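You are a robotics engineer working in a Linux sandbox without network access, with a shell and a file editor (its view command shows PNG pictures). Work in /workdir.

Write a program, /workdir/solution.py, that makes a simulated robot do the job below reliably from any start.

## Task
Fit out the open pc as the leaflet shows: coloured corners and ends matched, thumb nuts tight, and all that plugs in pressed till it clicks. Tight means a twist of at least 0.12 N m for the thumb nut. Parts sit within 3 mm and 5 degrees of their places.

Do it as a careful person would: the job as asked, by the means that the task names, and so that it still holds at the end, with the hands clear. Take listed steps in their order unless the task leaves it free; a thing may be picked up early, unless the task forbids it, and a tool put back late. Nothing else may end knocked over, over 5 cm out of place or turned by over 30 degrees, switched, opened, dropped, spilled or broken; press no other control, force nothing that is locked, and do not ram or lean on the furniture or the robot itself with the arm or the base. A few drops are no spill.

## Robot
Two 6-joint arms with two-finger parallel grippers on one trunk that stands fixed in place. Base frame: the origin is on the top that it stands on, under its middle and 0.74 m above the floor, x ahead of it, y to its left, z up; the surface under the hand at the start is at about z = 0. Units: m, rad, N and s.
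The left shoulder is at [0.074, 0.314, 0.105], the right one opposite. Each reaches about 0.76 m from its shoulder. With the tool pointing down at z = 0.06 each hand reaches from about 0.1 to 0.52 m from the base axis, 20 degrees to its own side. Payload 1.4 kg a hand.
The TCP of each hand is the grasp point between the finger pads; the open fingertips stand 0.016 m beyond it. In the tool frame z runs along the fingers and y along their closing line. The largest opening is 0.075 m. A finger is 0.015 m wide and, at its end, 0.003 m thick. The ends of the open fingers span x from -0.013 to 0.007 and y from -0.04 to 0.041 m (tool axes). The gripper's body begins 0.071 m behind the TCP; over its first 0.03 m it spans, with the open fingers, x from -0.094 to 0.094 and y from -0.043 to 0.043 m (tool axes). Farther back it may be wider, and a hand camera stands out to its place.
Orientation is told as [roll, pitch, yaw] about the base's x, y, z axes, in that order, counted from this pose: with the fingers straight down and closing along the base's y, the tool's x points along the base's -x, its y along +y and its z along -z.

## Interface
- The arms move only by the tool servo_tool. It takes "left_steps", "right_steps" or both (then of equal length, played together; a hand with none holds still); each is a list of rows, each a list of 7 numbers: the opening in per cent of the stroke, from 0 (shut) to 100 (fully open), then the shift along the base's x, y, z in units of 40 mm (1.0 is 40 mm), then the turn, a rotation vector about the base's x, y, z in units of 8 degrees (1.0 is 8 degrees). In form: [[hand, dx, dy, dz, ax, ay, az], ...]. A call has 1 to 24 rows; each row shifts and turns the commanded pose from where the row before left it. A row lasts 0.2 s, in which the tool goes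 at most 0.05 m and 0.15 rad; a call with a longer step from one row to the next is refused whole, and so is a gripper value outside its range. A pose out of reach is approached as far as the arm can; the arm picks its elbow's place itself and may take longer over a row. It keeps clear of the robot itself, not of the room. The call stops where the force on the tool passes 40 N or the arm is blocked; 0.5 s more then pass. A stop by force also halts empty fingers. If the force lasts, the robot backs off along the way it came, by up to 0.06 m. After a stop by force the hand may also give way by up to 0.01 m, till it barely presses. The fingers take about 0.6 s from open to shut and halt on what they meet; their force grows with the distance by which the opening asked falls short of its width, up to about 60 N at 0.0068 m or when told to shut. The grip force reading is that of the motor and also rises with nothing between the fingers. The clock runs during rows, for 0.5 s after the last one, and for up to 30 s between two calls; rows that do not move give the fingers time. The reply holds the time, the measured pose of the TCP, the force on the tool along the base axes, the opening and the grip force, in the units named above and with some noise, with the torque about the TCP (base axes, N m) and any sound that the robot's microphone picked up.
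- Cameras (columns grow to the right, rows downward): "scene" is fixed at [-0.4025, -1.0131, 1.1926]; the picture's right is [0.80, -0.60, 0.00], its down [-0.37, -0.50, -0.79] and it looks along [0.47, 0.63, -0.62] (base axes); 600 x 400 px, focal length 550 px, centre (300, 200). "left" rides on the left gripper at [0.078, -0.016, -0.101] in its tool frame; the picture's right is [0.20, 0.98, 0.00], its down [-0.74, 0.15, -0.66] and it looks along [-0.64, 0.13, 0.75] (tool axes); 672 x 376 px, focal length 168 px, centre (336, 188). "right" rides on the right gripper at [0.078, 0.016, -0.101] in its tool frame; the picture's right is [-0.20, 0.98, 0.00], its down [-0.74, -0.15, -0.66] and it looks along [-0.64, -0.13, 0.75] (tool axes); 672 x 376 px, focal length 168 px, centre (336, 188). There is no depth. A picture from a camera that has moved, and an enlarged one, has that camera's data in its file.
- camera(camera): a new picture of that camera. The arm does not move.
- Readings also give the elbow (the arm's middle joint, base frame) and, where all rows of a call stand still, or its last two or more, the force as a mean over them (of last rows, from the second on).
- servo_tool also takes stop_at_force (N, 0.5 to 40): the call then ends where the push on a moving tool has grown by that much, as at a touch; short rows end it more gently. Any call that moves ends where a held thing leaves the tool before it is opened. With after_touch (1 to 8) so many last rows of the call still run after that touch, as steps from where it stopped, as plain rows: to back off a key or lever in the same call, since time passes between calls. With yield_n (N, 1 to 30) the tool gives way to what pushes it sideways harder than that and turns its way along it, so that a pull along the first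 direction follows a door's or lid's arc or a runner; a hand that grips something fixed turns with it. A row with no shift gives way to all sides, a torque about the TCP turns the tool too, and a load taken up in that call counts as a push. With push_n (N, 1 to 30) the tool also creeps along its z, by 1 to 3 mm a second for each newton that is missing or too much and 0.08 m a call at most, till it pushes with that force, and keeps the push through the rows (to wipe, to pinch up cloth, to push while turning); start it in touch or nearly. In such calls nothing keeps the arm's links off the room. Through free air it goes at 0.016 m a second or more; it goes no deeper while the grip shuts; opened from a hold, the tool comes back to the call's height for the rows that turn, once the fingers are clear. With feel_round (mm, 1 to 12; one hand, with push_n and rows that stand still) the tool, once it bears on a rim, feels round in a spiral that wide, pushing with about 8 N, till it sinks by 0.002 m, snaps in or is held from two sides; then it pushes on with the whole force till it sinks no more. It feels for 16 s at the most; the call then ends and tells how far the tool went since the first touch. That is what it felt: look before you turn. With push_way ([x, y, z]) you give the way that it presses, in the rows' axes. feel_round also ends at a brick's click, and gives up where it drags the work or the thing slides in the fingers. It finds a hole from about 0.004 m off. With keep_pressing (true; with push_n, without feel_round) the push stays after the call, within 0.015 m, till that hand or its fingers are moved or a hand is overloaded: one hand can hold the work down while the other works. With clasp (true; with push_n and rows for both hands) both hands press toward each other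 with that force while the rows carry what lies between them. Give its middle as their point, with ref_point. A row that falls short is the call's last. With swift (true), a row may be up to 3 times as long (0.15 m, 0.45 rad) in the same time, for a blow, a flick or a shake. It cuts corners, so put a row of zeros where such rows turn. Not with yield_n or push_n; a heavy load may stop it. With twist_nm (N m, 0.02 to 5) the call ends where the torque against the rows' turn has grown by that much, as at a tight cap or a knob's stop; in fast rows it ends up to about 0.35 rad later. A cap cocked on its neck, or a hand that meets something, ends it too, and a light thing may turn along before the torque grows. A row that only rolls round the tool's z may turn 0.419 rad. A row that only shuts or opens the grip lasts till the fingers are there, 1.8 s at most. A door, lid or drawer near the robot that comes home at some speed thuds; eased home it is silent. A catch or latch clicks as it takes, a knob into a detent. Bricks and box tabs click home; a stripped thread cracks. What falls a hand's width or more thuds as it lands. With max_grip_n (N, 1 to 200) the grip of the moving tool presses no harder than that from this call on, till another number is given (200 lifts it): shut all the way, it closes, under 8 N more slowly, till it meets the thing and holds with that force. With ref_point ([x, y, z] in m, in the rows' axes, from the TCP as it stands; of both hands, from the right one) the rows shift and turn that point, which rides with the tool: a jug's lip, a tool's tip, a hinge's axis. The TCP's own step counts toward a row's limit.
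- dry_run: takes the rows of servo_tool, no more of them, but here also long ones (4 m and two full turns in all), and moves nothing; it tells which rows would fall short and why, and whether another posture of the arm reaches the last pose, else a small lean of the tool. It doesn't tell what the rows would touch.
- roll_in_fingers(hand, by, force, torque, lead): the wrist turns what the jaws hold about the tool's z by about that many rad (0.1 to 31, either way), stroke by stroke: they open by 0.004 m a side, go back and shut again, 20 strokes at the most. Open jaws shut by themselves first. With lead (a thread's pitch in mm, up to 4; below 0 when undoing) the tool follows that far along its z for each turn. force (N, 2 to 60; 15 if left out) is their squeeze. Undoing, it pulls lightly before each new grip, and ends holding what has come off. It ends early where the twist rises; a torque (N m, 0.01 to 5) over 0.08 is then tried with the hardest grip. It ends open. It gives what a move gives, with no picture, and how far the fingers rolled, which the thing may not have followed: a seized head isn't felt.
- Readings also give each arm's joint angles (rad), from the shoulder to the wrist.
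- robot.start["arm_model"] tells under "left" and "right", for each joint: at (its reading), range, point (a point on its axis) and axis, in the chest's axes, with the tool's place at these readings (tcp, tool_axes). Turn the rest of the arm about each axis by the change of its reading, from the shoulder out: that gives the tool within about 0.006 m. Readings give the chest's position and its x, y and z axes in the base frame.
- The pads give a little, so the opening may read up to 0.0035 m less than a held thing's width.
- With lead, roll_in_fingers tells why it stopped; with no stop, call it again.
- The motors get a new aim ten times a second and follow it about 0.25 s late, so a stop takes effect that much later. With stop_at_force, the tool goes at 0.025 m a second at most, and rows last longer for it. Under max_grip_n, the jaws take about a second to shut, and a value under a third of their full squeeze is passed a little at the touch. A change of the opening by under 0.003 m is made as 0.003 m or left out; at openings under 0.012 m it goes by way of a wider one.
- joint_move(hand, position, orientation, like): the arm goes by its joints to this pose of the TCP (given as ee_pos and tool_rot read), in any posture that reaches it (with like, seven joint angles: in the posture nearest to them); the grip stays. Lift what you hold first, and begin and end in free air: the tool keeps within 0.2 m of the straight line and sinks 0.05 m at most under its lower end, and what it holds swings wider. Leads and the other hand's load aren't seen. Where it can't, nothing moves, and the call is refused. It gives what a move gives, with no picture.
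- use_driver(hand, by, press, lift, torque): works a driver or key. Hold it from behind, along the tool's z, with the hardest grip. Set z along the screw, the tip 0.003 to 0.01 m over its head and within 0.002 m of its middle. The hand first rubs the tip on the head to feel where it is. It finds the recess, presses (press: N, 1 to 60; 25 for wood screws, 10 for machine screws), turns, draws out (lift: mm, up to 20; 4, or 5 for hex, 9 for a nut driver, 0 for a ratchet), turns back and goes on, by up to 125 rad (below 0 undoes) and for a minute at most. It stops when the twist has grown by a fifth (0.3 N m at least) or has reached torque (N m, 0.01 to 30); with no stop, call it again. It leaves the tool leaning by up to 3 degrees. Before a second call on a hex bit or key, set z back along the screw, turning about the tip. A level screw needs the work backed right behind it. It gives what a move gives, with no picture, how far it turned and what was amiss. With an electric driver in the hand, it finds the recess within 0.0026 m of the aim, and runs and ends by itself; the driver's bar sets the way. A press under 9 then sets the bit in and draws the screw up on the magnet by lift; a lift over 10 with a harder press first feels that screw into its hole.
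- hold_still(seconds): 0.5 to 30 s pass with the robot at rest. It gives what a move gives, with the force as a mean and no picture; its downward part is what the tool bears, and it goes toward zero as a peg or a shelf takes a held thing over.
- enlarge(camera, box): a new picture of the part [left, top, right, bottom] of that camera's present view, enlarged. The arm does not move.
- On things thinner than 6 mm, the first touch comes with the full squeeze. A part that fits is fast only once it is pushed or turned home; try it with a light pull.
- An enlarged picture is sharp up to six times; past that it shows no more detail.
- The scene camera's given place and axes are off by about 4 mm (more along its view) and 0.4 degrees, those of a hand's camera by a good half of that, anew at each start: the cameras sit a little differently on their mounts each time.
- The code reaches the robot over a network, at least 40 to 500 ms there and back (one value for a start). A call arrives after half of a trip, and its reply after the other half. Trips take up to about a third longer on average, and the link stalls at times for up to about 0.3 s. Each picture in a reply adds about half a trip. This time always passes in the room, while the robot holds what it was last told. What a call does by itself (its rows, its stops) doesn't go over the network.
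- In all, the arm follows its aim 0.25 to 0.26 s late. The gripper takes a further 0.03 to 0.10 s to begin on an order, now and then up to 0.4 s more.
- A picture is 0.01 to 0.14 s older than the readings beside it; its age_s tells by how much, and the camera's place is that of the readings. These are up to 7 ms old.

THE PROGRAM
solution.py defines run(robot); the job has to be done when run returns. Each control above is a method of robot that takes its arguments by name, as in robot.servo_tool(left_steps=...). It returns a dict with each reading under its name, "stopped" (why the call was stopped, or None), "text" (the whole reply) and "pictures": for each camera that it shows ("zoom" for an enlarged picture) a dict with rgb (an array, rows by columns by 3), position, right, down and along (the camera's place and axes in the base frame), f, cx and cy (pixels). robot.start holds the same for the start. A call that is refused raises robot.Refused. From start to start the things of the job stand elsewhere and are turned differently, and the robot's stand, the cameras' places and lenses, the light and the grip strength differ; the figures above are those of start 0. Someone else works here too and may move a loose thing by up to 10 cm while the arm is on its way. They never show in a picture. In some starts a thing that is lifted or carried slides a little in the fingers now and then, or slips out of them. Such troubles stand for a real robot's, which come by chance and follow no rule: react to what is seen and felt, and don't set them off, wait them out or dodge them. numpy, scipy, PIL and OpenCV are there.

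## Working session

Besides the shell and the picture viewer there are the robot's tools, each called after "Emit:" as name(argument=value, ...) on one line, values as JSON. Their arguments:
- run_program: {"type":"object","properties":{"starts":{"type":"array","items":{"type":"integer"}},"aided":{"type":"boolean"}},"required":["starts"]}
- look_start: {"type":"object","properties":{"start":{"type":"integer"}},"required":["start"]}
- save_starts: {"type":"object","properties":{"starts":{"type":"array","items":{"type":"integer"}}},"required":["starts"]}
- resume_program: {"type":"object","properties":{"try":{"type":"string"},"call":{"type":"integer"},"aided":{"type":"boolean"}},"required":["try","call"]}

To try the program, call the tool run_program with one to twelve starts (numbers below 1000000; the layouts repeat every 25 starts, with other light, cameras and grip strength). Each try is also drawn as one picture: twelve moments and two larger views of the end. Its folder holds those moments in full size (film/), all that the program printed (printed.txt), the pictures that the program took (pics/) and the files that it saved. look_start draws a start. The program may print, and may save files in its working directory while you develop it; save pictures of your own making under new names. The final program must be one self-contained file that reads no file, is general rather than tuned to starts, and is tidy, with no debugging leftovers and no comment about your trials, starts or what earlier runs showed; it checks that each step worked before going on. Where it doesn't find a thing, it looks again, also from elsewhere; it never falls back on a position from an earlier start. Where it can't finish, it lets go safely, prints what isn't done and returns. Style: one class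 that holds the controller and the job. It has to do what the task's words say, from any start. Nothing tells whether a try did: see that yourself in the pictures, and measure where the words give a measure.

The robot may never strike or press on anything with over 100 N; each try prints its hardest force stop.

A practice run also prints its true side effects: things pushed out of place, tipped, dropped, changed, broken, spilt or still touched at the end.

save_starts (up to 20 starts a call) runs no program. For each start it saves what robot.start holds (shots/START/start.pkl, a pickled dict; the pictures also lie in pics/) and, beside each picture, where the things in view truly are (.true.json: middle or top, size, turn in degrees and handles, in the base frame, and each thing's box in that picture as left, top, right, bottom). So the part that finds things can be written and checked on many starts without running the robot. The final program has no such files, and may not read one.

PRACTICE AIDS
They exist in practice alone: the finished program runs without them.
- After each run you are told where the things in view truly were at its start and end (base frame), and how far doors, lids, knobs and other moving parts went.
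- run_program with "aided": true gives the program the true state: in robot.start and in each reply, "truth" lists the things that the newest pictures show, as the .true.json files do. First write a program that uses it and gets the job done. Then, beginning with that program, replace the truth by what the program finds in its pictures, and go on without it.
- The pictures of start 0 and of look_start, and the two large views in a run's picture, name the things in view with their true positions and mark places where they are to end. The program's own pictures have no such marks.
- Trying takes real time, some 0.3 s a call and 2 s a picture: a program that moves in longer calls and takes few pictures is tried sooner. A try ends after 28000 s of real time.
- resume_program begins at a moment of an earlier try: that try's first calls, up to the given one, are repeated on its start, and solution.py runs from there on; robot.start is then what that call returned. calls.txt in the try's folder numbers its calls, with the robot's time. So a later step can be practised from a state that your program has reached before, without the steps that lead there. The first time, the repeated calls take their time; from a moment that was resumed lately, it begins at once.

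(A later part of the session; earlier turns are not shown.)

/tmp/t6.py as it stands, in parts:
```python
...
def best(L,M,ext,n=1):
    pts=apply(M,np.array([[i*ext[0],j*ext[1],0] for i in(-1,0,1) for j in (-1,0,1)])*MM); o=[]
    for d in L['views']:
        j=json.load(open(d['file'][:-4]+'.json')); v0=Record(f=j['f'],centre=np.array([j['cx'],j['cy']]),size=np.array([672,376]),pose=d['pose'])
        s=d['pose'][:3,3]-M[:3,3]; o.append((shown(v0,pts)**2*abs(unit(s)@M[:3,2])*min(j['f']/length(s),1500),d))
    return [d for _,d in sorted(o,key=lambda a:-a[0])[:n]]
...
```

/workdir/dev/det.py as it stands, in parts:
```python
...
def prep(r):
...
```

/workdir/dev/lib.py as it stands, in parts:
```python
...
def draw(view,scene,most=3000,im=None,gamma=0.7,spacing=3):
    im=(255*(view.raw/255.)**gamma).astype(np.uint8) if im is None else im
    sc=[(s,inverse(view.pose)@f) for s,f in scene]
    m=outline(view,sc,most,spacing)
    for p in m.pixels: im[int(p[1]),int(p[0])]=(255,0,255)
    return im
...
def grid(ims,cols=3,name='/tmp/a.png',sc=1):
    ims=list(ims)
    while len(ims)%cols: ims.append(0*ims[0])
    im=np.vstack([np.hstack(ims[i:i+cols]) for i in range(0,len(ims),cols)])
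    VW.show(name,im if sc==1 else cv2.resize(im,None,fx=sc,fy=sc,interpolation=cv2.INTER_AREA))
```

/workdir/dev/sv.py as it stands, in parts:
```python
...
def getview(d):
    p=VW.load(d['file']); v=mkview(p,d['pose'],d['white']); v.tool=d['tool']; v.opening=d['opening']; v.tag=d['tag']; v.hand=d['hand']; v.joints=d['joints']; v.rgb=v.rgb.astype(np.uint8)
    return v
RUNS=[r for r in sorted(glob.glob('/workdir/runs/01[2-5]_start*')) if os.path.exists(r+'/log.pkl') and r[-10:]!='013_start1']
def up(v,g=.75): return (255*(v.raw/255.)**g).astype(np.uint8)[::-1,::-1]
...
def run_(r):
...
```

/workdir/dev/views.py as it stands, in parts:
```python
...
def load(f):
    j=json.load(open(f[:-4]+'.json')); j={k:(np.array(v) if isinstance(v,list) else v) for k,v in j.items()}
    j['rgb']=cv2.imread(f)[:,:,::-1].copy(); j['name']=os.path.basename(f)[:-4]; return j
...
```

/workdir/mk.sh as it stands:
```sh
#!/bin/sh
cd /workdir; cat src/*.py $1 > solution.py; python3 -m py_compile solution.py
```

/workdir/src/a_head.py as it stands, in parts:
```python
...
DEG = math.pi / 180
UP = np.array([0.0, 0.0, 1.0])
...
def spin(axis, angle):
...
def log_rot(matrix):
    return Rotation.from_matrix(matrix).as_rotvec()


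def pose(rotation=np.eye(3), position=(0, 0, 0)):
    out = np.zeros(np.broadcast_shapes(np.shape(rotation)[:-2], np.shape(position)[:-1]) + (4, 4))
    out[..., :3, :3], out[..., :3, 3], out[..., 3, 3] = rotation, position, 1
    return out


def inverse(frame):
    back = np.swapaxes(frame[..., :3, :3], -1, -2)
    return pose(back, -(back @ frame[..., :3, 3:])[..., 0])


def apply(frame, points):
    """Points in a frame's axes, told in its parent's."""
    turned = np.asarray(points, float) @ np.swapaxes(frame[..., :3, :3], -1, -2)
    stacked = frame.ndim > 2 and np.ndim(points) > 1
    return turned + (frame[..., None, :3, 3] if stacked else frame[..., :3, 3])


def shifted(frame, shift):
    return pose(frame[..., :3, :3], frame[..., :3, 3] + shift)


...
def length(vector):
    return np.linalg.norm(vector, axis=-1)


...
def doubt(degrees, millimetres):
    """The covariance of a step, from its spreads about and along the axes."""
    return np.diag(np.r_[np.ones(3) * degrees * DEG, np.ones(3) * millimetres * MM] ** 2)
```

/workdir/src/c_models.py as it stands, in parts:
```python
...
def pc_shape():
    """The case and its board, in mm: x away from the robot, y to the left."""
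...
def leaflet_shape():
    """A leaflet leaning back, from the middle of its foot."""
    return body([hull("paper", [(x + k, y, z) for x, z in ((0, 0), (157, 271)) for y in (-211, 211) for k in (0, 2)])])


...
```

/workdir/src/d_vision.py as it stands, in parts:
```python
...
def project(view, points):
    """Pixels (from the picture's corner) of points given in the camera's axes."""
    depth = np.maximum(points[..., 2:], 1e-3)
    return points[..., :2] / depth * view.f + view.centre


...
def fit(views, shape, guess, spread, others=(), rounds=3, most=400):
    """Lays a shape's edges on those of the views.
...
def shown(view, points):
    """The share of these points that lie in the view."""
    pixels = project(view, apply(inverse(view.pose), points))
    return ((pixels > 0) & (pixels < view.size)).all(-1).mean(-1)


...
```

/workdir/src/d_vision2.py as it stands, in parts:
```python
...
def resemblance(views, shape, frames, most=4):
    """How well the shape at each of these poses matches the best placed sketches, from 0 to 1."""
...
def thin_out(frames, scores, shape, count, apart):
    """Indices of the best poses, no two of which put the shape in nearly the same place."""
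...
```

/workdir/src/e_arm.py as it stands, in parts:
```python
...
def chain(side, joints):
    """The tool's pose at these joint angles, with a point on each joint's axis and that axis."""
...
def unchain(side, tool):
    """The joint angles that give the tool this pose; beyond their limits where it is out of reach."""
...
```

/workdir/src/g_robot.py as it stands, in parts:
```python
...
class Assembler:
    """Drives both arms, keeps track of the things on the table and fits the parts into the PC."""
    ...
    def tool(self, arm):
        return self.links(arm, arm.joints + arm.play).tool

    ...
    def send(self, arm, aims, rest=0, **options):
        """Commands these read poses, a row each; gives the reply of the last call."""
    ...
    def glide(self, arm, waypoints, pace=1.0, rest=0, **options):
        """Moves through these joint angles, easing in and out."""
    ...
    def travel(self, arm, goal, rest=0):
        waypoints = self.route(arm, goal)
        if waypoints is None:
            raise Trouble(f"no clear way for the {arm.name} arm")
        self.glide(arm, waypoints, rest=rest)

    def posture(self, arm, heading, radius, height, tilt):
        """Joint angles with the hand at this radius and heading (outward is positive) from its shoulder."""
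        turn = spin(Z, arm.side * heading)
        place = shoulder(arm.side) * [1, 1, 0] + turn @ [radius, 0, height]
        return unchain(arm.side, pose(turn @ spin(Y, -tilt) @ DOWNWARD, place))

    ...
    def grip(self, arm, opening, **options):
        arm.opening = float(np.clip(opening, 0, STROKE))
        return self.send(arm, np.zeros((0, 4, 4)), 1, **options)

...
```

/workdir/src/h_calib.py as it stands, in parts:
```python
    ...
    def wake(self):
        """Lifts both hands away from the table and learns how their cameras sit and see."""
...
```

Emit:
run_program(starts=[0,1])

```text
start 0: the program ran to its end; ended at 244 s after 119 calls; force stops 0; side effects: none; picture: runs/017_start0/film.png
truly, at the start (base frame, m): processor middle [0.266, -0.085, 0.023], turned -94.0 degrees; large heat sink middle [0.41, -0.112, 0.018], turned -90.0 degrees; white case fan middle [0.254, -0.191, 0.036], turned -94.0 degrees; power supply middle [0.502, -0.119, 0.028], turned -2.0 degrees; thumb nut middle [0.201, 0.102, 0.008], turned 88.0 degrees; thumb nut middle [0.42, -0.264, 0.008], turned -79.0 degrees; thumb nut middle [0.107, 0.056, 0.008], turned -118.0 degrees; small heat sink middle [0.383, -0.207, 0.01], turned -91.0 degrees; memory module middle [0.212, 0.428, 0.029], turned -93.0 degrees; memory module middle [0.256, 0.425, 0.029], turned -93.0 degrees; graphics card middle [0.352, 0.421, 0.043], turned -93.0 degrees; network card middle [0.573, 0.384, 0.006], turned 8.0 degrees; disk drive middle [0.4, 0.418, 0.046], turned -93.0 degrees; disk drive middle [0.445, 0.415, 0.046], turned -93.0 degrees; plus key cap middle [0.424, -0.331, 0.006], turned -82.0 degrees; num lock key cap middle [0.348, -0.334, 0.006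], turned -108.0 degrees
truly, at the end (base frame, m): processor middle [0.266, -0.085, 0.023], turned -94.0 degrees; large heat sink middle [0.41, -0.112, 0.018], turned -90.0 degrees; white case fan middle [0.254, -0.191, 0.036], turned -94.0 degrees; power supply middle [0.502, -0.119, 0.028], turned -2.0 degrees; thumb nut middle [0.42, -0.264, 0.008], turned -79.0 degrees; thumb nut middle [0.215, -0.149, 0.011], turned -163.0 degrees; red cooler fan middle [0.616, -0.173, 0.008], turned 65.0 degrees; memory module middle [0.212, 0.428, 0.029], turned -93.0 degrees; memory module middle [0.256, 0.425, 0.029], turned -93.0 degrees; graphics card middle [0.352, 0.421, 0.043], turned -93.0 degrees; network card middle [0.573, 0.384, 0.006], turned 8.0 degrees; disk drive middle [0.4, 0.418, 0.046], turned -93.0 degrees; disk drive middle [0.445, 0.415, 0.046], turned -93.0 degrees; two key cap middle [0.276, -0.442, 0.006], turned -108.0 degrees; three key cap middle [0.279, -0.386, 0.006], turned -68.0 degrees; one key cap middle [0.279, -0.336, 0.006], turned -71.0 degrees
(0, 0.7) xy [ 1.1  0.5  0.6  0.7  0.5  0.7  0.2] z [ 2.9  0.8  0.7  0.6  0.6  0.7  0.7] rot [ 7.7  2.3  2.3  3.7  3.7  3.7  5.7]
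(0, 1) xy [ 0.9  0.6  0.4  0.6  0.2  0.8  0.3] z [ 1.1  0.9  1.1  0.6  0.4  0.2  1.9] rot [ 5.7  4.6  3.8  3.6  3.0  2.7  6.5]
(0.35, 0.7) xy [ 0.9  0.7  0.6  0.5  0.7  0.3  1.2] z [ 0.4  1.7  2.0  0.6  0.8  0.8  0.9] rot [ 5.2  5.3  5.7  4.2  3.7  4.0  6.7]
(0.6, 0.5) xy [ 0.8  1.2  0.9  0.6  1.1  0.4  0.9] z [ 2.6  0.4  1.8  1.0  1.3  0.9  2.0] rot [ 8.1  3.6  5.0  4.4  5.2  3.1  7.1]

start 1: the program ran to its end; ended at 242 s after 119 calls; force stops 0; side effects: none; picture: runs/017_start1/film.png
truly, at the start (base frame, m): processor middle [0.268, -0.392, 0.023], turned -93.0 degrees; large heat sink middle [0.151, -0.414, 0.018], turned 149.0 degrees; white case fan middle [0.259, -0.498, 0.036], turned -93.0 degrees; power supply middle [0.531, -0.41, 0.028], turned 94.0 degrees; thumb nut middle [0.397, -0.433, 0.008], turned 21.0 degrees; thumb nut middle [0.188, -0.262, 0.008], turned 24.0 degrees; thumb nut middle [0.187, -0.015, 0.008], turned 88.0 degrees; thumb nut middle [0.332, -0.406, 0.016], turned 81.0 degrees; red cooler fan middle [0.533, -0.504, 0.008], turned 179.0 degrees; small heat sink middle [0.392, -0.381, 0.01], turned 135.0 degrees; memory module middle [0.206, 0.185, 0.029], turned -104.0 degrees; memory module middle [0.248, 0.174, 0.029], turned -104.0 degrees; graphics card middle [0.342, 0.151, 0.043], turned -104.0 degrees; network card middle [0.291, 0.26, 0.017], turned -78.0 degrees; disk drive middle [0.388, 0.138, 0.046], turned -104.0 degrees; disk drive middle [0.433, 0.127, 0.046], turned -104.0 degrees
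truly, at the end (base frame, m): processor middle [0.268, -0.392, 0.023], turned -93.0 degrees; large heat sink middle [0.151, -0.414, 0.018], turned 149.0 degrees; white case fan middle [0.259, -0.498, 0.036], turned -93.0 degrees; power supply middle [0.531, -0.41, 0.028], turned 94.0 degrees; thumb nut middle [0.397, -0.433, 0.008], turned 21.0 degrees; thumb nut middle [0.332, -0.406, 0.016], turned 81.0 degrees; red cooler fan middle [0.533, -0.504, 0.008], turned 179.0 degrees; small heat sink middle [0.392, -0.381, 0.01], turned 135.0 degrees; memory module middle [0.205, 0.184, 0.029], turned -104.0 degrees; memory module middle [0.248, 0.174, 0.029], turned -104.0 degrees; graphics card middle [0.341, 0.15, 0.043], turned -104.0 degrees; network card middle [0.29, 0.26, 0.017], turned -78.0 degrees; disk drive middle [0.387, 0.139, 0.046], turned -104.0 degrees; disk drive middle [0.432, 0.127, 0.046], turned -104.0 degrees; purple usb lead middle [0.212, 0.46, 0.003]; pegged foam holder middle [0.287, -0.449, 0.01], turned -93.0 degrees
(0, 0.7) xy [ 0.8  0.7  0.5  0.3  0.4  0.4  0.5] z [ 2.5  1.4  2.3  2.1  2.3  3.3  3.1] rot [10.2  3.7  4.3  4.3  6.0  7.9  8.8]
(0, 1) xy [ 1.4  0.5  0.6  0.8  0.4  0.6  0.5] z [ 0.8  2.7  1.7  2.2  3.3  3.0  2.4] rot [ 5.0  8.6  7.2  6.4  7.6  5.6  5.1]
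(0.35, 0.7) xy [ 0.8  0.3  0.6  1.0  0.8  0.8  0.5] z [ 0.3  1.7  1.8  2.0  2.2  2.9  2.8] rot [ 5.5  4.3  7.8  6.4  5.7  7.3  6.4]
(0.6, 0.5) xy [ 0.8  0.6  0.9  0.7  0.7  1.0  0.9] z [ 2.1  1.3  2.6  1.8  3.2  4.2  3.2] rot [ 6.8  2.7  5.3  5.4  5.5  7.9  8.1]
```

```bash
cd /workdir && ls runs/017_start0/pics | head; ls runs/017_start0/pics | wc -l; head -c 1200 runs/017_start0/calls.txt; du -sh runs; df -h . | tail -1
```

```text
000_left.json
000_left.png
000_right.json
000_right.png
000_scene.json
000_scene.png
005_left.json
005_left.png
010_right.json
010_right.png
10
1 2.5 s servo_tool
2 3.5 s joint_move
3 5.2 s hold_still
4 5.5 s camera
5 7.6 s servo_tool
6 8.5 s joint_move
7 10.3 s hold_still
8 10.5 s camera
9 12.9 s servo_tool
10 14.7 s servo_tool
11 16.9 s servo_tool
12 19.0 s servo_tool
13 21.1 s servo_tool
14 23.3 s servo_tool
15 25.4 s servo_tool
16 27.6 s servo_tool
17 29.8 s servo_tool
18 31.1 s servo_tool
19 32.9 s servo_tool
20 35.0 s servo_tool
21 37.2 s servo_tool
22 39.3 s servo_tool
23 41.5 s servo_tool
24 43.6 s servo_tool
25 45.8 s servo_tool
26 47.9 s servo_tool
27 49.5 s servo_tool
28 51.6 s servo_tool
29 53.8 s servo_tool
30 55.9 s servo_tool
31 58.1 s servo_tool
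32 60.2 s servo_tool
33 62.4 s servo_tool
34 64.5 s servo_tool
35 66.7 s servo_tool
36 68.1 s servo_tool
37 70.0 s servo_tool
38 72.2 s servo_tool
39 74.3 s servo_tool
40 76.5 s servo_tool
41 78.6 s servo_tool
42 80.8 s servo_tool
43 82.9 s servo_tool
44 85.1 s servo_tool
45 88.0 s servo_tool
46 91.6 s servo_tool
47 93.4 s servo_tool
48 95.5 s servo_tool
49 97.7 s servo_tool
50 99.8 s servo_tool
51 102.0 s servo_tool
52 104.1 s servo_tool
53 106.3 s servo_tool
54 108.4 s servo_tool
55 109.8 s servo_tool
56 111.7 s servo_tool
57 113.9 s servo_tool
58 116.0 s servo_to562M	runs
/dev/vda        252G  2.1G   80G   3% /
```

```bash
cd /workdir && cat > exp/e9.py <<'EOF'

def run(robot):
    import pickle
    np.set_printoptions(precision=1,suppress=True,linewidth=200,formatter={'float':lambda x:'%5.1f'%x})
    a=Assembler(robot); a.wake(); log=[]; rnd=np.random.default_rng(1)
    K=np.array([80,80,80,40,10,10.])
    arm=a.arms[0] if robot.start['left_ee_pos'][1]<0.45 else a.arms[1]
    a.grip(arm,0)
    for post in ((0.75,0.3,0.05,0.0),(0.6,0.42,0.05,0.3)):
        q0=a.posture(arm,*post); a.travel(arm,q0,rest=2); T0=chain(arm.side,q0).tool
        r=a.send(arm,np.array([shifted(T0,-UP*.005*k) for k in range(1,12)]),0,stop_at_force=4); print(r['stopped'],r[arm.name+'_ee_pos'])
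        q1=arm.joints.copy(); c=chain(arm.side,q1); Jv=np.cross(c.axes,c.tool[:3,3]+.016*c.tool[:3,2]-c.points)
        for F in ([0,0,-5],[0,0,-10],[0,0,-20],[6,0,-20],[-6,0,-20],[0,6,-20],[0,-6,-20],[0,0,-28],[0,0,-10]):
            cmd=q1+Jv@F/K; old=unchain(arm.side,arm.aim)
            r=a.send(arm,chain(arm.side,np.linspace(old,cmd,6)[1:]).tool,4); P=chain(arm.side,arm.joints).tool
            print(F,arm.force,arm.torque*10,'d',(P[:3,3]-c.tool[:3,3])*1e3,log_rot(P[:3,:3]@c.tool[:3,:3].T)*1e3,r['stopped'])
            log.append(dict(side=arm.side,cmd=cmd,q=arm.joints,F=arm.force,T=arm.torque))
        a.glide(arm,[q0])
    pickle.dump(log,open('log.pkl','wb'))
EOF
./mk.sh exp/e9.py; python3 -c "
import json,glob
for s in range(20):
    T={}
    for f in glob.glob(f'/workdir/shots/{s}/pics/*.true.json'):
        for t in json.load(open(f))['things']: T[t['name']]=t
    print(s,T.get('open pc',{}).get('centre'),T.get('processor',{}).get('centre'),T.get('memory module',{}).get('centre'),T.get('graphics card',{}).get('centre'),T.get('graphics card',{}).get('tilt'),T.get('network card',{}).get('centre'),T.get('network card',{}).get('tilt'))
"
```

```text
0 None [0.266, -0.085, 0.023] [0.256, 0.425, 0.029] [0.352, 0.421, 0.043] 0 [0.573, 0.384, 0.006] 90
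1 None [0.268, -0.392, 0.023] [0.248, 0.174, 0.029] [0.342, 0.151, 0.043] 0 [0.291, 0.26, 0.017] 85
2 None None [0.301, 0.362, 0.029] [0.512, 0.139, 0.008] 90 [0.198, 0.318, 0.006] 90
3 None [0.252, -0.049, 0.023] [0.351, 0.493, 0.029] [0.236, 0.392, 0.008] 90 [0.181, 0.483, 0.006] 90
4 None [0.261, -0.054, 0.023] [0.317, 0.417, 0.029] [0.413, 0.421, 0.043] 0 [0.17, 0.375, 0.006] 90
5 None [0.261, -0.154, 0.023] [0.315, 0.36, 0.029] [0.182, 0.182, 0.008] 90 [0.171, 0.36, 0.006] 90
6 None [0.193, -0.212, 0.023] [0.314, 0.325, 0.029] [0.504, 0.417, 0.013] 97 [0.165, 0.296, 0.006] 90
7 None [0.233, -0.183, 0.023] [0.273, 0.376, 0.029] [0.452, 0.276, 0.008] 90 [0.176, 0.371, 0.011] 90
8 None None [0.306, 0.268, 0.029] [0.392, 0.35, 0.04] 12 [0.166, 0.202, 0.006] 90
9 None [0.261, -0.054, 0.023] [0.216, 0.447, 0.029] [0.454, 0.545, 0.008] 90 [0.111, 0.486, 0.006] 90
10 None [0.261, -0.054, 0.023] [0.19, 0.472, 0.029] [0.284, 0.455, 0.043] 0 [0.428, 0.459, 0.01] 90
11 [0.368, 0.37, 0.02] [0.261, 0.146, 0.023] [0.28, 0.616, 0.029] [0.17, 0.617, 0.008] 90 [0.164, 0.48, 0.006] 90
12 None None [0.294, 0.435, 0.029] [0.393, 0.506, 0.026] 90 [0.221, 0.352, 0.015] 111
13 None [0.188, -0.174, 0.023] [0.267, 0.329, 0.029] [0.515, 0.154, 0.008] 90 [0.18, 0.178, 0.006] 90
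14 None [0.273, 0.132, 0.023] [0.239, 0.704, 0.029] [0.511, 0.473, 0.008] 90 [0.161, 0.433, 0.006] 90
15 None [0.172, -0.173, 0.023] [0.294, 0.335, 0.029] [0.193, 0.35, 0.008] 90 [0.57, 0.327, 0.006] 90
16 None [0.272, 0.167, 0.023] [0.292, 0.643, 0.029] [0.16, 0.511, 0.008] 90 [0.17, 0.665, 0.006] 90
17 None [0.261, -0.354, 0.023] [0.297, 0.161, 0.029] [0.168, 0.039, 0.008] 90 [0.165, 0.182, 0.006] 90
18 None [0.182, 0.026, 0.023] [0.177, 0.513, 0.029] [0.092, 0.596, 0.013] 98 [0.218, 0.516, 0.039] 0
19 None [0.261, -0.154, 0.023] [0.261, 0.36, 0.029] [0.355, 0.379, 0.043] 0 [0.175, 0.117, 0.006] 90
```

```bash
cd /workdir && sed -i "s/arm=a.arms\[0\] if robot.start\['left_ee_pos'\]\[1\]<0.45 else a.arms\[1\]/arm=a.arms[1]/; s/((0.75,0.3,0.05,0.0),(0.6,0.42,0.05,0.3))/((0.45,0.3,0.05,0.0),(0.35,0.42,0.05,0.3))/" exp/e9.py && ./mk.sh exp/e9.py
```

```text
(no output)
```

Emit:
run_program(starts=[11])

```text
start 11: the program ran to its end; ended at 66 s after 33 calls; force stops 0; side effects: none; picture: runs/018_start11/film.png
truly, at the start (base frame, m): processor middle [0.261, 0.146, 0.023], turned -90.0 degrees; large heat sink middle [0.401, 0.146, 0.018], turned -91.0 degrees; power supply middle [0.519, 0.106, 0.028], turned 111.0 degrees; thumb nut middle [0.055, 0.167, 0.008], turned 91.0 degrees; thumb nut middle [0.176, 0.298, 0.008], turned -180.0 degrees; thumb nut middle [0.661, 0.1, 0.008], turned -8.0 degrees; red cooler fan middle [0.393, 0.006, 0.008], turned -73.0 degrees; small heat sink middle [0.502, -0.016, 0.01], turned 179.0 degrees; memory module middle [0.236, 0.616, 0.029], turned -91.0 degrees; memory module middle [0.28, 0.616, 0.029], turned -91.0 degrees; graphics card middle [0.17, 0.617, 0.008], turned -112.0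 degrees; network card middle [0.164, 0.48, 0.006], turned 7.0 degrees; disk drive middle [0.424, 0.615, 0.046], turned -91.0 degrees; disk drive middle [0.47, 0.614, 0.046], turned -91.0 degrees; number pad middle [0.366, -0.29, 0.008], turned -90.0 degrees; open pc middle [0.368, 0.37, 0.02], turned -90.0 degrees
truly, at the end (base frame, m): processor middle [0.261, 0.146, 0.023], turned -90.0 degrees; large heat sink middle [0.401, 0.146, 0.018], turned -91.0 degrees; white case fan middle [0.257, 0.04, 0.036], turned -90.0 degrees; power supply middle [0.519, 0.106, 0.028], turned 111.0 degrees; thumb nut middle [0.055, 0.167, 0.008], turned 91.0 degrees; thumb nut middle [0.176, 0.298, 0.008], turned -180.0 degrees; thumb nut middle [0.187, 0.133, 0.008], turned 177.0 degrees; thumb nut middle [0.661, 0.1, 0.008], turned -8.0 degrees; red cooler fan middle [0.393, 0.006, 0.008], turned -73.0 degrees; small heat sink middle [0.502, -0.016, 0.01], turned 179.0 degrees; memory module middle [0.236, 0.616, 0.029], turned -91.0 degrees; memory module middle [0.28, 0.616, 0.029], turned -91.0 degrees; graphics card middle [0.17, 0.617, 0.008], turned -112.0 degrees; network card middle [0.164, 0.48, 0.006], turned 7.0 degrees; disk drive middle [0.424, 0.615, 0.046], turned -91.0 degrees; disk drive middle [0.47, 0.614, 0.046], turned -91.0 degrees
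stopped in row 9 (right hand): the force on the tool changed by as much as was asked; the commanded pose now lies on the row's line, as far along as the tool got [0.3301, -0.4297, 0.0165]
[0, 0, -5] [ -1.3   1.4   3.6] [ -0.1  -0.1   0.3] d [  0.0   0.2  -0.8] [  5.8   2.3   0.4] None
[0, 0, -10] [  1.2  -0.1   8.9] [  0.0  -0.7   0.2] d [  0.1   0.2  -1.3] [  5.0   4.0   1.1] None
[0, 0, -20] [  1.5  -0.8  17.3] [ -0.3  -1.7  -0.2] d [ -0.2   0.5  -2.3] [  8.4   5.2   0.4] None
[6, 0, -20] [ -2.0  -1.6  13.4] [ -1.0  -1.4   0.1] d [  1.3   1.9  -2.1] [ 20.0   7.7  -1.0] None
[-6, 0, -20] [  5.7  -1.6  19.5] [  0.8  -1.9   0.0] d [ -3.8   0.5  -3.6] [ 13.1  16.9  -4.4] None
[0, 6, -20] [  0.2  -4.6  17.8] [ -1.7  -1.5   0.0] d [  0.5   3.2  -2.5] [ 18.1  -0.4  -0.2] None
[0, -6, -20] [  3.4   2.7  16.3] [  1.1  -1.6   0.5] d [ -1.3  -1.9  -2.0] [  4.9  10.0  -3.0] None
[0, 0, -28] [  2.5  -1.8  23.1] [ -0.3  -1.6   0.1] d [ -1.6   1.9  -3.8] [ 14.9  13.4  -1.2] None
[0, 0, -10] [  0.4   0.5   9.3] [  0.1  -0.6   0.1] d [  0.2   0.5  -1.4] [ 11.2   6.2  -2.5] None
stopped in row 9 (right hand): the force on the tool changed by as much as was asked; the commanded pose now lies on the row's line, as far along as the tool got [0.4539, -0.4451, 0.0177]
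[0, 0, -5] [ -1.7   0.9   5.4] [  0.3  -0.3   0.1] d [ -0.7  -0.0  -1.0] [ -1.6   7.5   0.9] None
[0, 0, -10] [ -1.0   0.3   9.9] [  0.5   0.4   0.1] d [ -0.8  -0.3  -1.8] [  0.1   7.1   0.0] None
[0, 0, -20] [ -0.9  -0.6  20.1] [  0.5   1.2   0.2] d [ -1.9  -0.3  -3.3] [  1.1  10.0  -1.8] None
[6, 0, -20] [ -4.3  -1.3  17.4] [ -0.4   0.7  -0.3] d [ -0.3   1.2  -3.0] [  7.4  12.2   3.1] None
[-6, 0, -20] [ -0.4   0.1  20.9] [  1.4  -0.5   0.1] d [ -4.0  -1.8  -4.2] [ -1.3  12.2  -5.6] None
[0, 6, -20] [ -1.8  -5.2  21.3] [ -0.9   0.9  -0.5] d [ -0.8   2.9  -3.6] [  9.5   4.9   3.0] None
[0, -6, -20] [ -1.8   3.9  19.6] [  2.1  -0.5   0.2] d [ -2.9  -3.7  -3.1] [ -5.0  13.5  -6.6] None
[0, 0, -28] [ -0.5  -0.2  27.1] [  0.8   0.8   0.2] d [ -4.0   1.0  -7.8] [  8.5  24.1  -0.9] None
[0, 0, -10] [ -2.3   0.7   9.6] [  0.0  -0.3  -0.1] d [ -0.7  -0.1  -1.7] [  1.2   8.7  -0.6] None
```

```bash
cd /workdir && cat > dev/t.py <<'EOF'
exec(open('/workdir/dev/lib.py').read())
L=pickle.load(open('runs/018_start11/log.pkl','rb'))
E=[];Tq=[]
for d in L:
    c=chain(d['side'],d['q']); Jv=np.cross(c.axes,c.tool[:3,3]-c.points); Tq.append(-(Jv@d['F']+c.axes@d['T'])); E.append(d['cmd']-d['q'])
E=np.array(E);Tq=np.array(Tq)
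for j in range(6):
    A=np.c_[E[:,j],np.ones(len(E))]; s=np.linalg.lstsq(A,Tq[:,j],rcond=None)[0]; print(j,'K %.1f c %.3f'%tuple(s),'res %.3f'%(Tq[:,j]-A@s).std(),'sd %.3f'%Tq[:,j].std())
EOF
python3 dev/t.py
```

```text
0 K 72.8 c 0.030 res 0.258 sd 0.815
1 K 79.7 c 0.314 res 0.258 sd 2.517
2 K 86.6 c -0.765 res 0.463 sd 1.840
3 K 10.5 c -0.027 res 0.235 sd 0.377
4 K 8.8 c -0.042 res 0.097 sd 0.426
5 K 7.6 c 0.010 res 0.025 sd 0.090
```

```bash
cd /workdir
cat > dev/t.py <<'EOF'
exec(open('/workdir/dev/sv.py').read())
L=run_(RUNS[0]); print(RUNS[0], L['pc'][:3,3])
t=[t for t in L['truth'] if t['name']=='graphics card'][0]; c=apply(L['W'],t['centre']); print(t,c)
ims=[]
for d in L['views']:
    v=getview(d); p=project(v,apply(inverse(v.pose),c))
    if (p>30).all() and (p<v.size-30).all(): ims.append((v.f/length(c-v.pose[:3,3]),up(v)))
ims.sort(key=lambda a:-a[0]); grid([i[1] for i in ims[:6]],2,'/tmp/b.png',.9)
EOF
python3 dev/t.py
```

```text
/workdir/runs/012_start14 [0.35 0.39 0.  ]
{'name': 'graphics card', 'centre': [0.511, 0.473, 0.008], 'size': [0.133, 0.018, 0.065], 'yaw': -90.0, 'tilt': 90, 'foot_top_z': [-0.001, 0.018]} [0.49 0.49 0.01]
```

View /tmp/b.png

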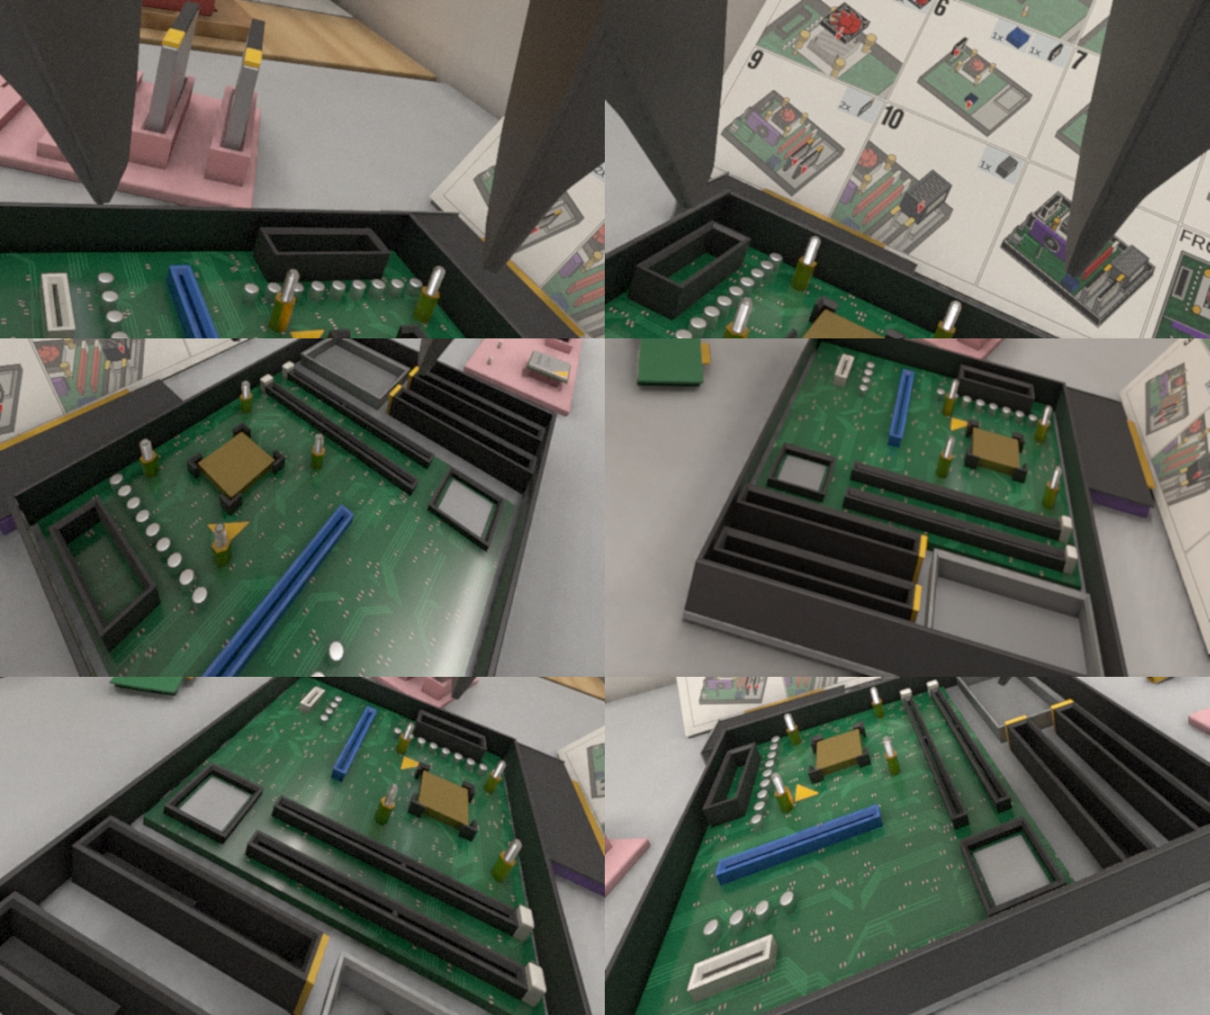

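```bash
cd /workdir && cat > dev/t.py <<'EOF'
exec(open('/workdir/dev/det.py').read().split("if __name__")[0])
RUNS=[r for r in RUNS if '/01'+r.split('/01')[-1][0] in('/012','/013')]
ims=[]; sh=leaflet_shape(); pc=pc_shape()
for r in RUNS:
    L,vs,sk=prep(r); t0=time.time()
    G=np.array([L['pc']@pose(spin(Z,a*DEG),[x,y,0]) for a in (-4,-2,0,2,4) for x in np.arange(.13,.22,.006) for y in np.arange(-.07,.071,.007)])
    S=resemblance(sk,sh,G,8); best=thin_out(G,S,sh,4,.015); out=[]
    use=sorted(vs,key=lambda v:-shown(v,apply(G[best[0]],[[0,y,0] for y in np.linspace(-.25,.25,9)])))[:10]
    for k in best:
        q=fit(use,sh,G[k],doubt([.3,.7,1.5],[6,8,.5]),[(pc,L['pc'])],4,120); l=inverse(L['pc'])@q.pose; l0=inverse(L['pc'])@G[k]
        out.append((q.found,q.pose)); print(r[-8:],'%.2f'%S[k],l0[:2,3]*1e3,'->%.2f'%q.found,l[:3,3]*1e3,log_rot(l[:3,:3])/DEG,round(time.time()-t0,1))
    P=max(out,key=lambda o:o[0])[1]
    ims+=[draw(v,[(sh,P),(pc,L['pc'])],1500,spacing=2)[::-1,::-1] for v in use[:3]]
grid(ims,3,'/tmp/b.png',.6)
EOF
python3 dev/t.py
```

```text
_start14 0.22 [184.   7.] ->0.39 [188.09   5.29   0.27] [-0.25 -0.42 -0.66] 0.2
_start14 0.21 [166.   0.] ->0.41 [186.16   4.22   0.81] [-0.07 -1.19  0.5 ] 0.3
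_start14 0.20 [178.  14.] ->0.36 [187.08   9.18   0.35] [ 0.13 -0.36  0.91] 0.3
_start14 0.20 [178.  -7.] ->0.40 [187.92   5.21   0.31] [-0.25 -0.44 -0.59] 0.4
3_start0 0.24 [178. -14.] ->0.51 [189.48 -10.58   0.23] [ 0.19 -0.38 -0.14] 0.2
3_start0 0.23 [190.  -7.] ->0.51 [189.28 -10.52   0.28] [ 0.17 -0.37 -0.22] 0.2
3_start0 0.23 [190.  -7.] ->0.51 [189.12 -10.52   0.33] [ 0.12 -0.37 -0.28] 0.3
3_start0 0.21 [208.  -7.] ->0.46 [190.77  -9.61   0.04] [-0.39  0.   -1.61] 0.3
_start12 0.16 [166. -70.] ->0.23 [168.03 -71.36   0.35] [-0.01 -0.04  1.76] 0.1
_start12 0.16 [148. -63.] ->0.10 [148.37 -63.99   0.08] [ 0.11 -0.21 -4.24] 0.2
_start12 0.15 [148. -35.] ->0.10 [150.59 -26.55   0.09] [-0.   -0.14 -4.19] 0.2
_start12 0.14 [166. -49.] ->0.25 [167.71 -46.66   0.43] [ 0.01 -0.13  2.11] 0.3
_start18 0.27 [196. -21.] ->0.41 [190.95  -7.06  -0.27] [-0.16  0.58 -0.01] 0.1
_start18 0.23 [190. -14.] ->0.41 [190.71  -7.06  -0.29] [-0.15  0.65 -0.01] 0.2
_start18 0.23 [202. -14.] ->0.44 [188.87  -5.77  -0.92] [ 0.04  0.66 -0.63] 0.3
_start18 0.23 [214. -14.] ->0.33 [197.75 -12.75   0.45] [-0.06 -0.6  -1.6 ] 0.3
3_start3 0.15 [154. -28.] ->0.69 [154.29 -19.05   0.74] [-0.07 -0.9  -0.84] 0.1
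3_start3 0.14 [148. -21.] ->0.69 [154.22 -18.98   0.7 ] [-0.04 -0.88 -0.85] 0.2
3_start3 0.14 [160. -35.] ->0.69 [154.24 -19.04   0.79] [-0.05 -0.87 -0.82] 0.2
3_start3 0.14 [142. -28.] ->0.69 [154.1  -18.97   0.77] [-0.01 -0.82 -0.82] 0.3
3_start8 0.27 [136. -42.] ->0.56 [138.77 -38.08   0.42] [ 0.42 -0.44  1.  ] 0.1
3_start8 0.25 [148. -35.] ->0.55 [145.21 -38.7   -0.08] [ 0.01 -0.04 -0.36] 0.2
3_start8 0.25 [160. -35.] ->0.54 [145.59 -38.77  -0.24] [-0.04 -0.01 -0.45] 0.2
3_start8 0.25 [148. -35.] ->0.55 [145.12 -38.79  -0.05] [ 0.03 -0.05 -0.3 ] 0.2
```

View /tmp/b.png

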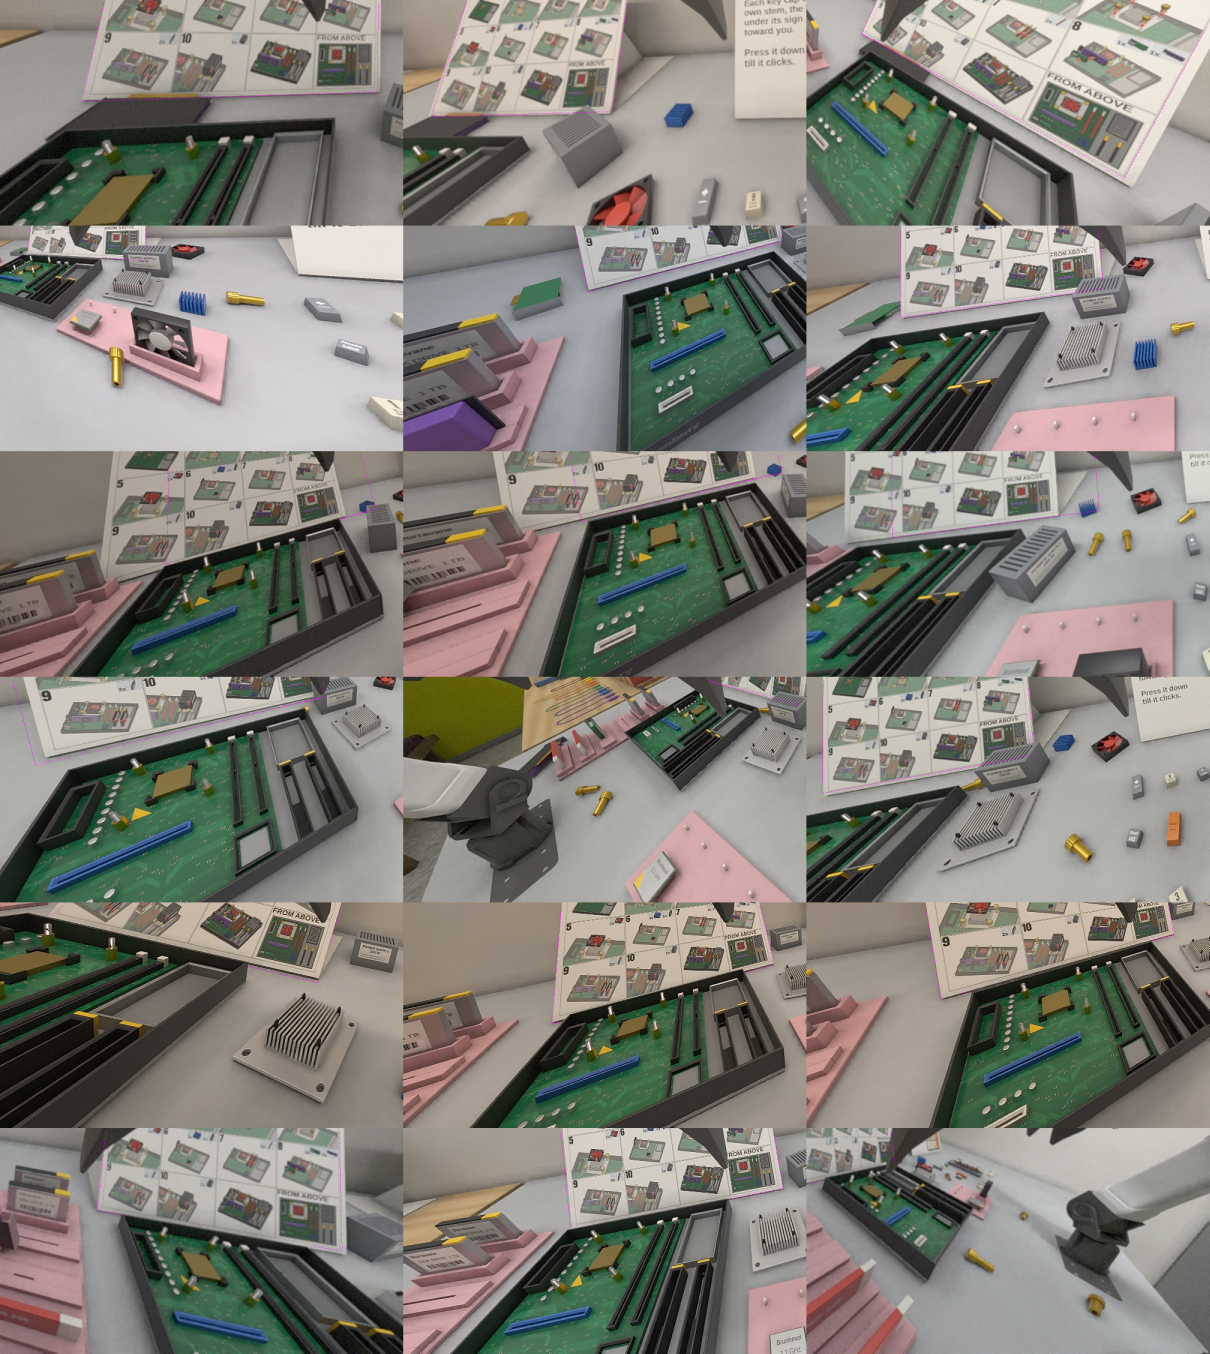

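```bash
cd /workdir && cat > dev/t.py <<'EOF'
exec(open('/workdir/dev/det.py').read().split("if __name__")[0])
RUNS=[r for r in RUNS if '/01'+r.split('/01')[-1][0] in('/012','/013')]
ims=[]; sh=leaflet_shape(); pc=pc_shape()
for r in RUNS:
  L,vs,sk=prep(r)
  for y0,ys in ((0,np.arange(-.05,.051,.025)),(-.66,np.arange(-.12,.121,.024))):
    t0=time.time()
    mid=L['pc']@pose(np.eye(3),[.17,y0,0])
    use=sorted(vs,key=lambda v:-shown(v,apply(mid,[[x,y,1.7*x] for y in np.linspace(-.25 if y0==0 else .1,.25,5) for x in (0,.04)])))[:8]
    out=[fit(use,sh,shifted(mid,mid[:3,:3]@[x,y,0]),doubt([.2,.5,1.2],[7,9,.3]),[(pc,L['pc'])],3,60) for x in (-.03,-.01,.01,.03) for y in ys]
    out.sort(key=lambda q:-q.found)
    print(r[-8:],round(time.time()-t0,1),*['%.2f %s %d;'%(q.found,np.round((inverse(L['pc'])@q.pose)[:2,3]*1e3),q.count) for q in out[:5]])
    if y0: ims+=[draw(v,[(sh,out[0].pose),(pc,L['pc'])],1500,spacing=2)[::-1,::-1] for v in use[:3]]
grid(ims,3,'/tmp/b.png',.5)
EOF
python3 dev/t.py
```

```text
_start14 1.1 0.42 [188.   5.] 430; 0.42 [188.   5.] 430; 0.40 [189.   9.] 430; 0.40 [189.   9.] 430; 0.37 [189.  -4.] 431;
_start14 1.8 0.61 [ 172. -664.] 416; 0.59 [ 172. -662.] 415; 0.59 [ 172. -661.] 415; 0.59 [ 172. -662.] 415; 0.59 [ 172. -661.] 415;
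3_start0 0.9 0.53 [190. -10.] 387; 0.53 [189. -10.] 387; 0.53 [189. -10.] 387; 0.53 [188. -10.] 387; 0.53 [189. -10.] 387;
3_start0 1.6 0.57 [ 166. -664.] 364; 0.57 [ 166. -664.] 363; 0.56 [ 166. -664.] 364; 0.56 [ 166. -664.] 364; 0.56 [ 166. -664.] 364;
_start12 1.1 0.42 [161.  39.] 475; 0.41 [161.  39.] 474; 0.41 [161.  39.] 474; 0.36 [170.  45.] 471; 0.36 [168.  40.] 472;
_start12 1.7 0.63 [ 169. -665.] 373; 0.63 [ 169. -665.] 373; 0.63 [ 169. -665.] 373; 0.63 [ 169. -665.] 373; 0.62 [ 169. -665.] 373;
_start18 0.9 0.43 [187.  -8.] 429; 0.43 [187.  -8.] 429; 0.43 [186.  -8.] 429; 0.43 [186.  -8.] 429; 0.43 [186.  -8.] 429;
_start18 1.9 0.56 [ 166. -662.] 421; 0.56 [ 166. -662.] 421; 0.56 [ 166. -662.] 422; 0.56 [ 166. -662.] 421; 0.56 [ 166. -662.] 422;
3_start3 1.1 0.65 [154. -19.] 423; 0.65 [154. -19.] 421; 0.65 [154. -19.] 423; 0.65 [154. -19.] 421; 0.65 [154. -19.] 421;
3_start3 1.8 0.68 [ 166. -665.] 409; 0.68 [ 166. -665.] 409; 0.67 [ 166. -665.] 410; 0.67 [ 166. -665.] 410; 0.65 [ 167. -669.] 407;
3_start8 0.9 0.55 [135. -38.] 281; 0.54 [135. -38.] 283; 0.45 [144. -39.] 274; 0.44 [144. -38.] 274; 0.40 [145. -28.] 269;
3_start8 1.7 0.51 [ 167. -667.] 346; 0.51 [ 167. -667.] 346; 0.51 [ 166. -674.] 337; 0.50 [ 161. -666.] 348; 0.50 [ 165. -673.] 337;
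```

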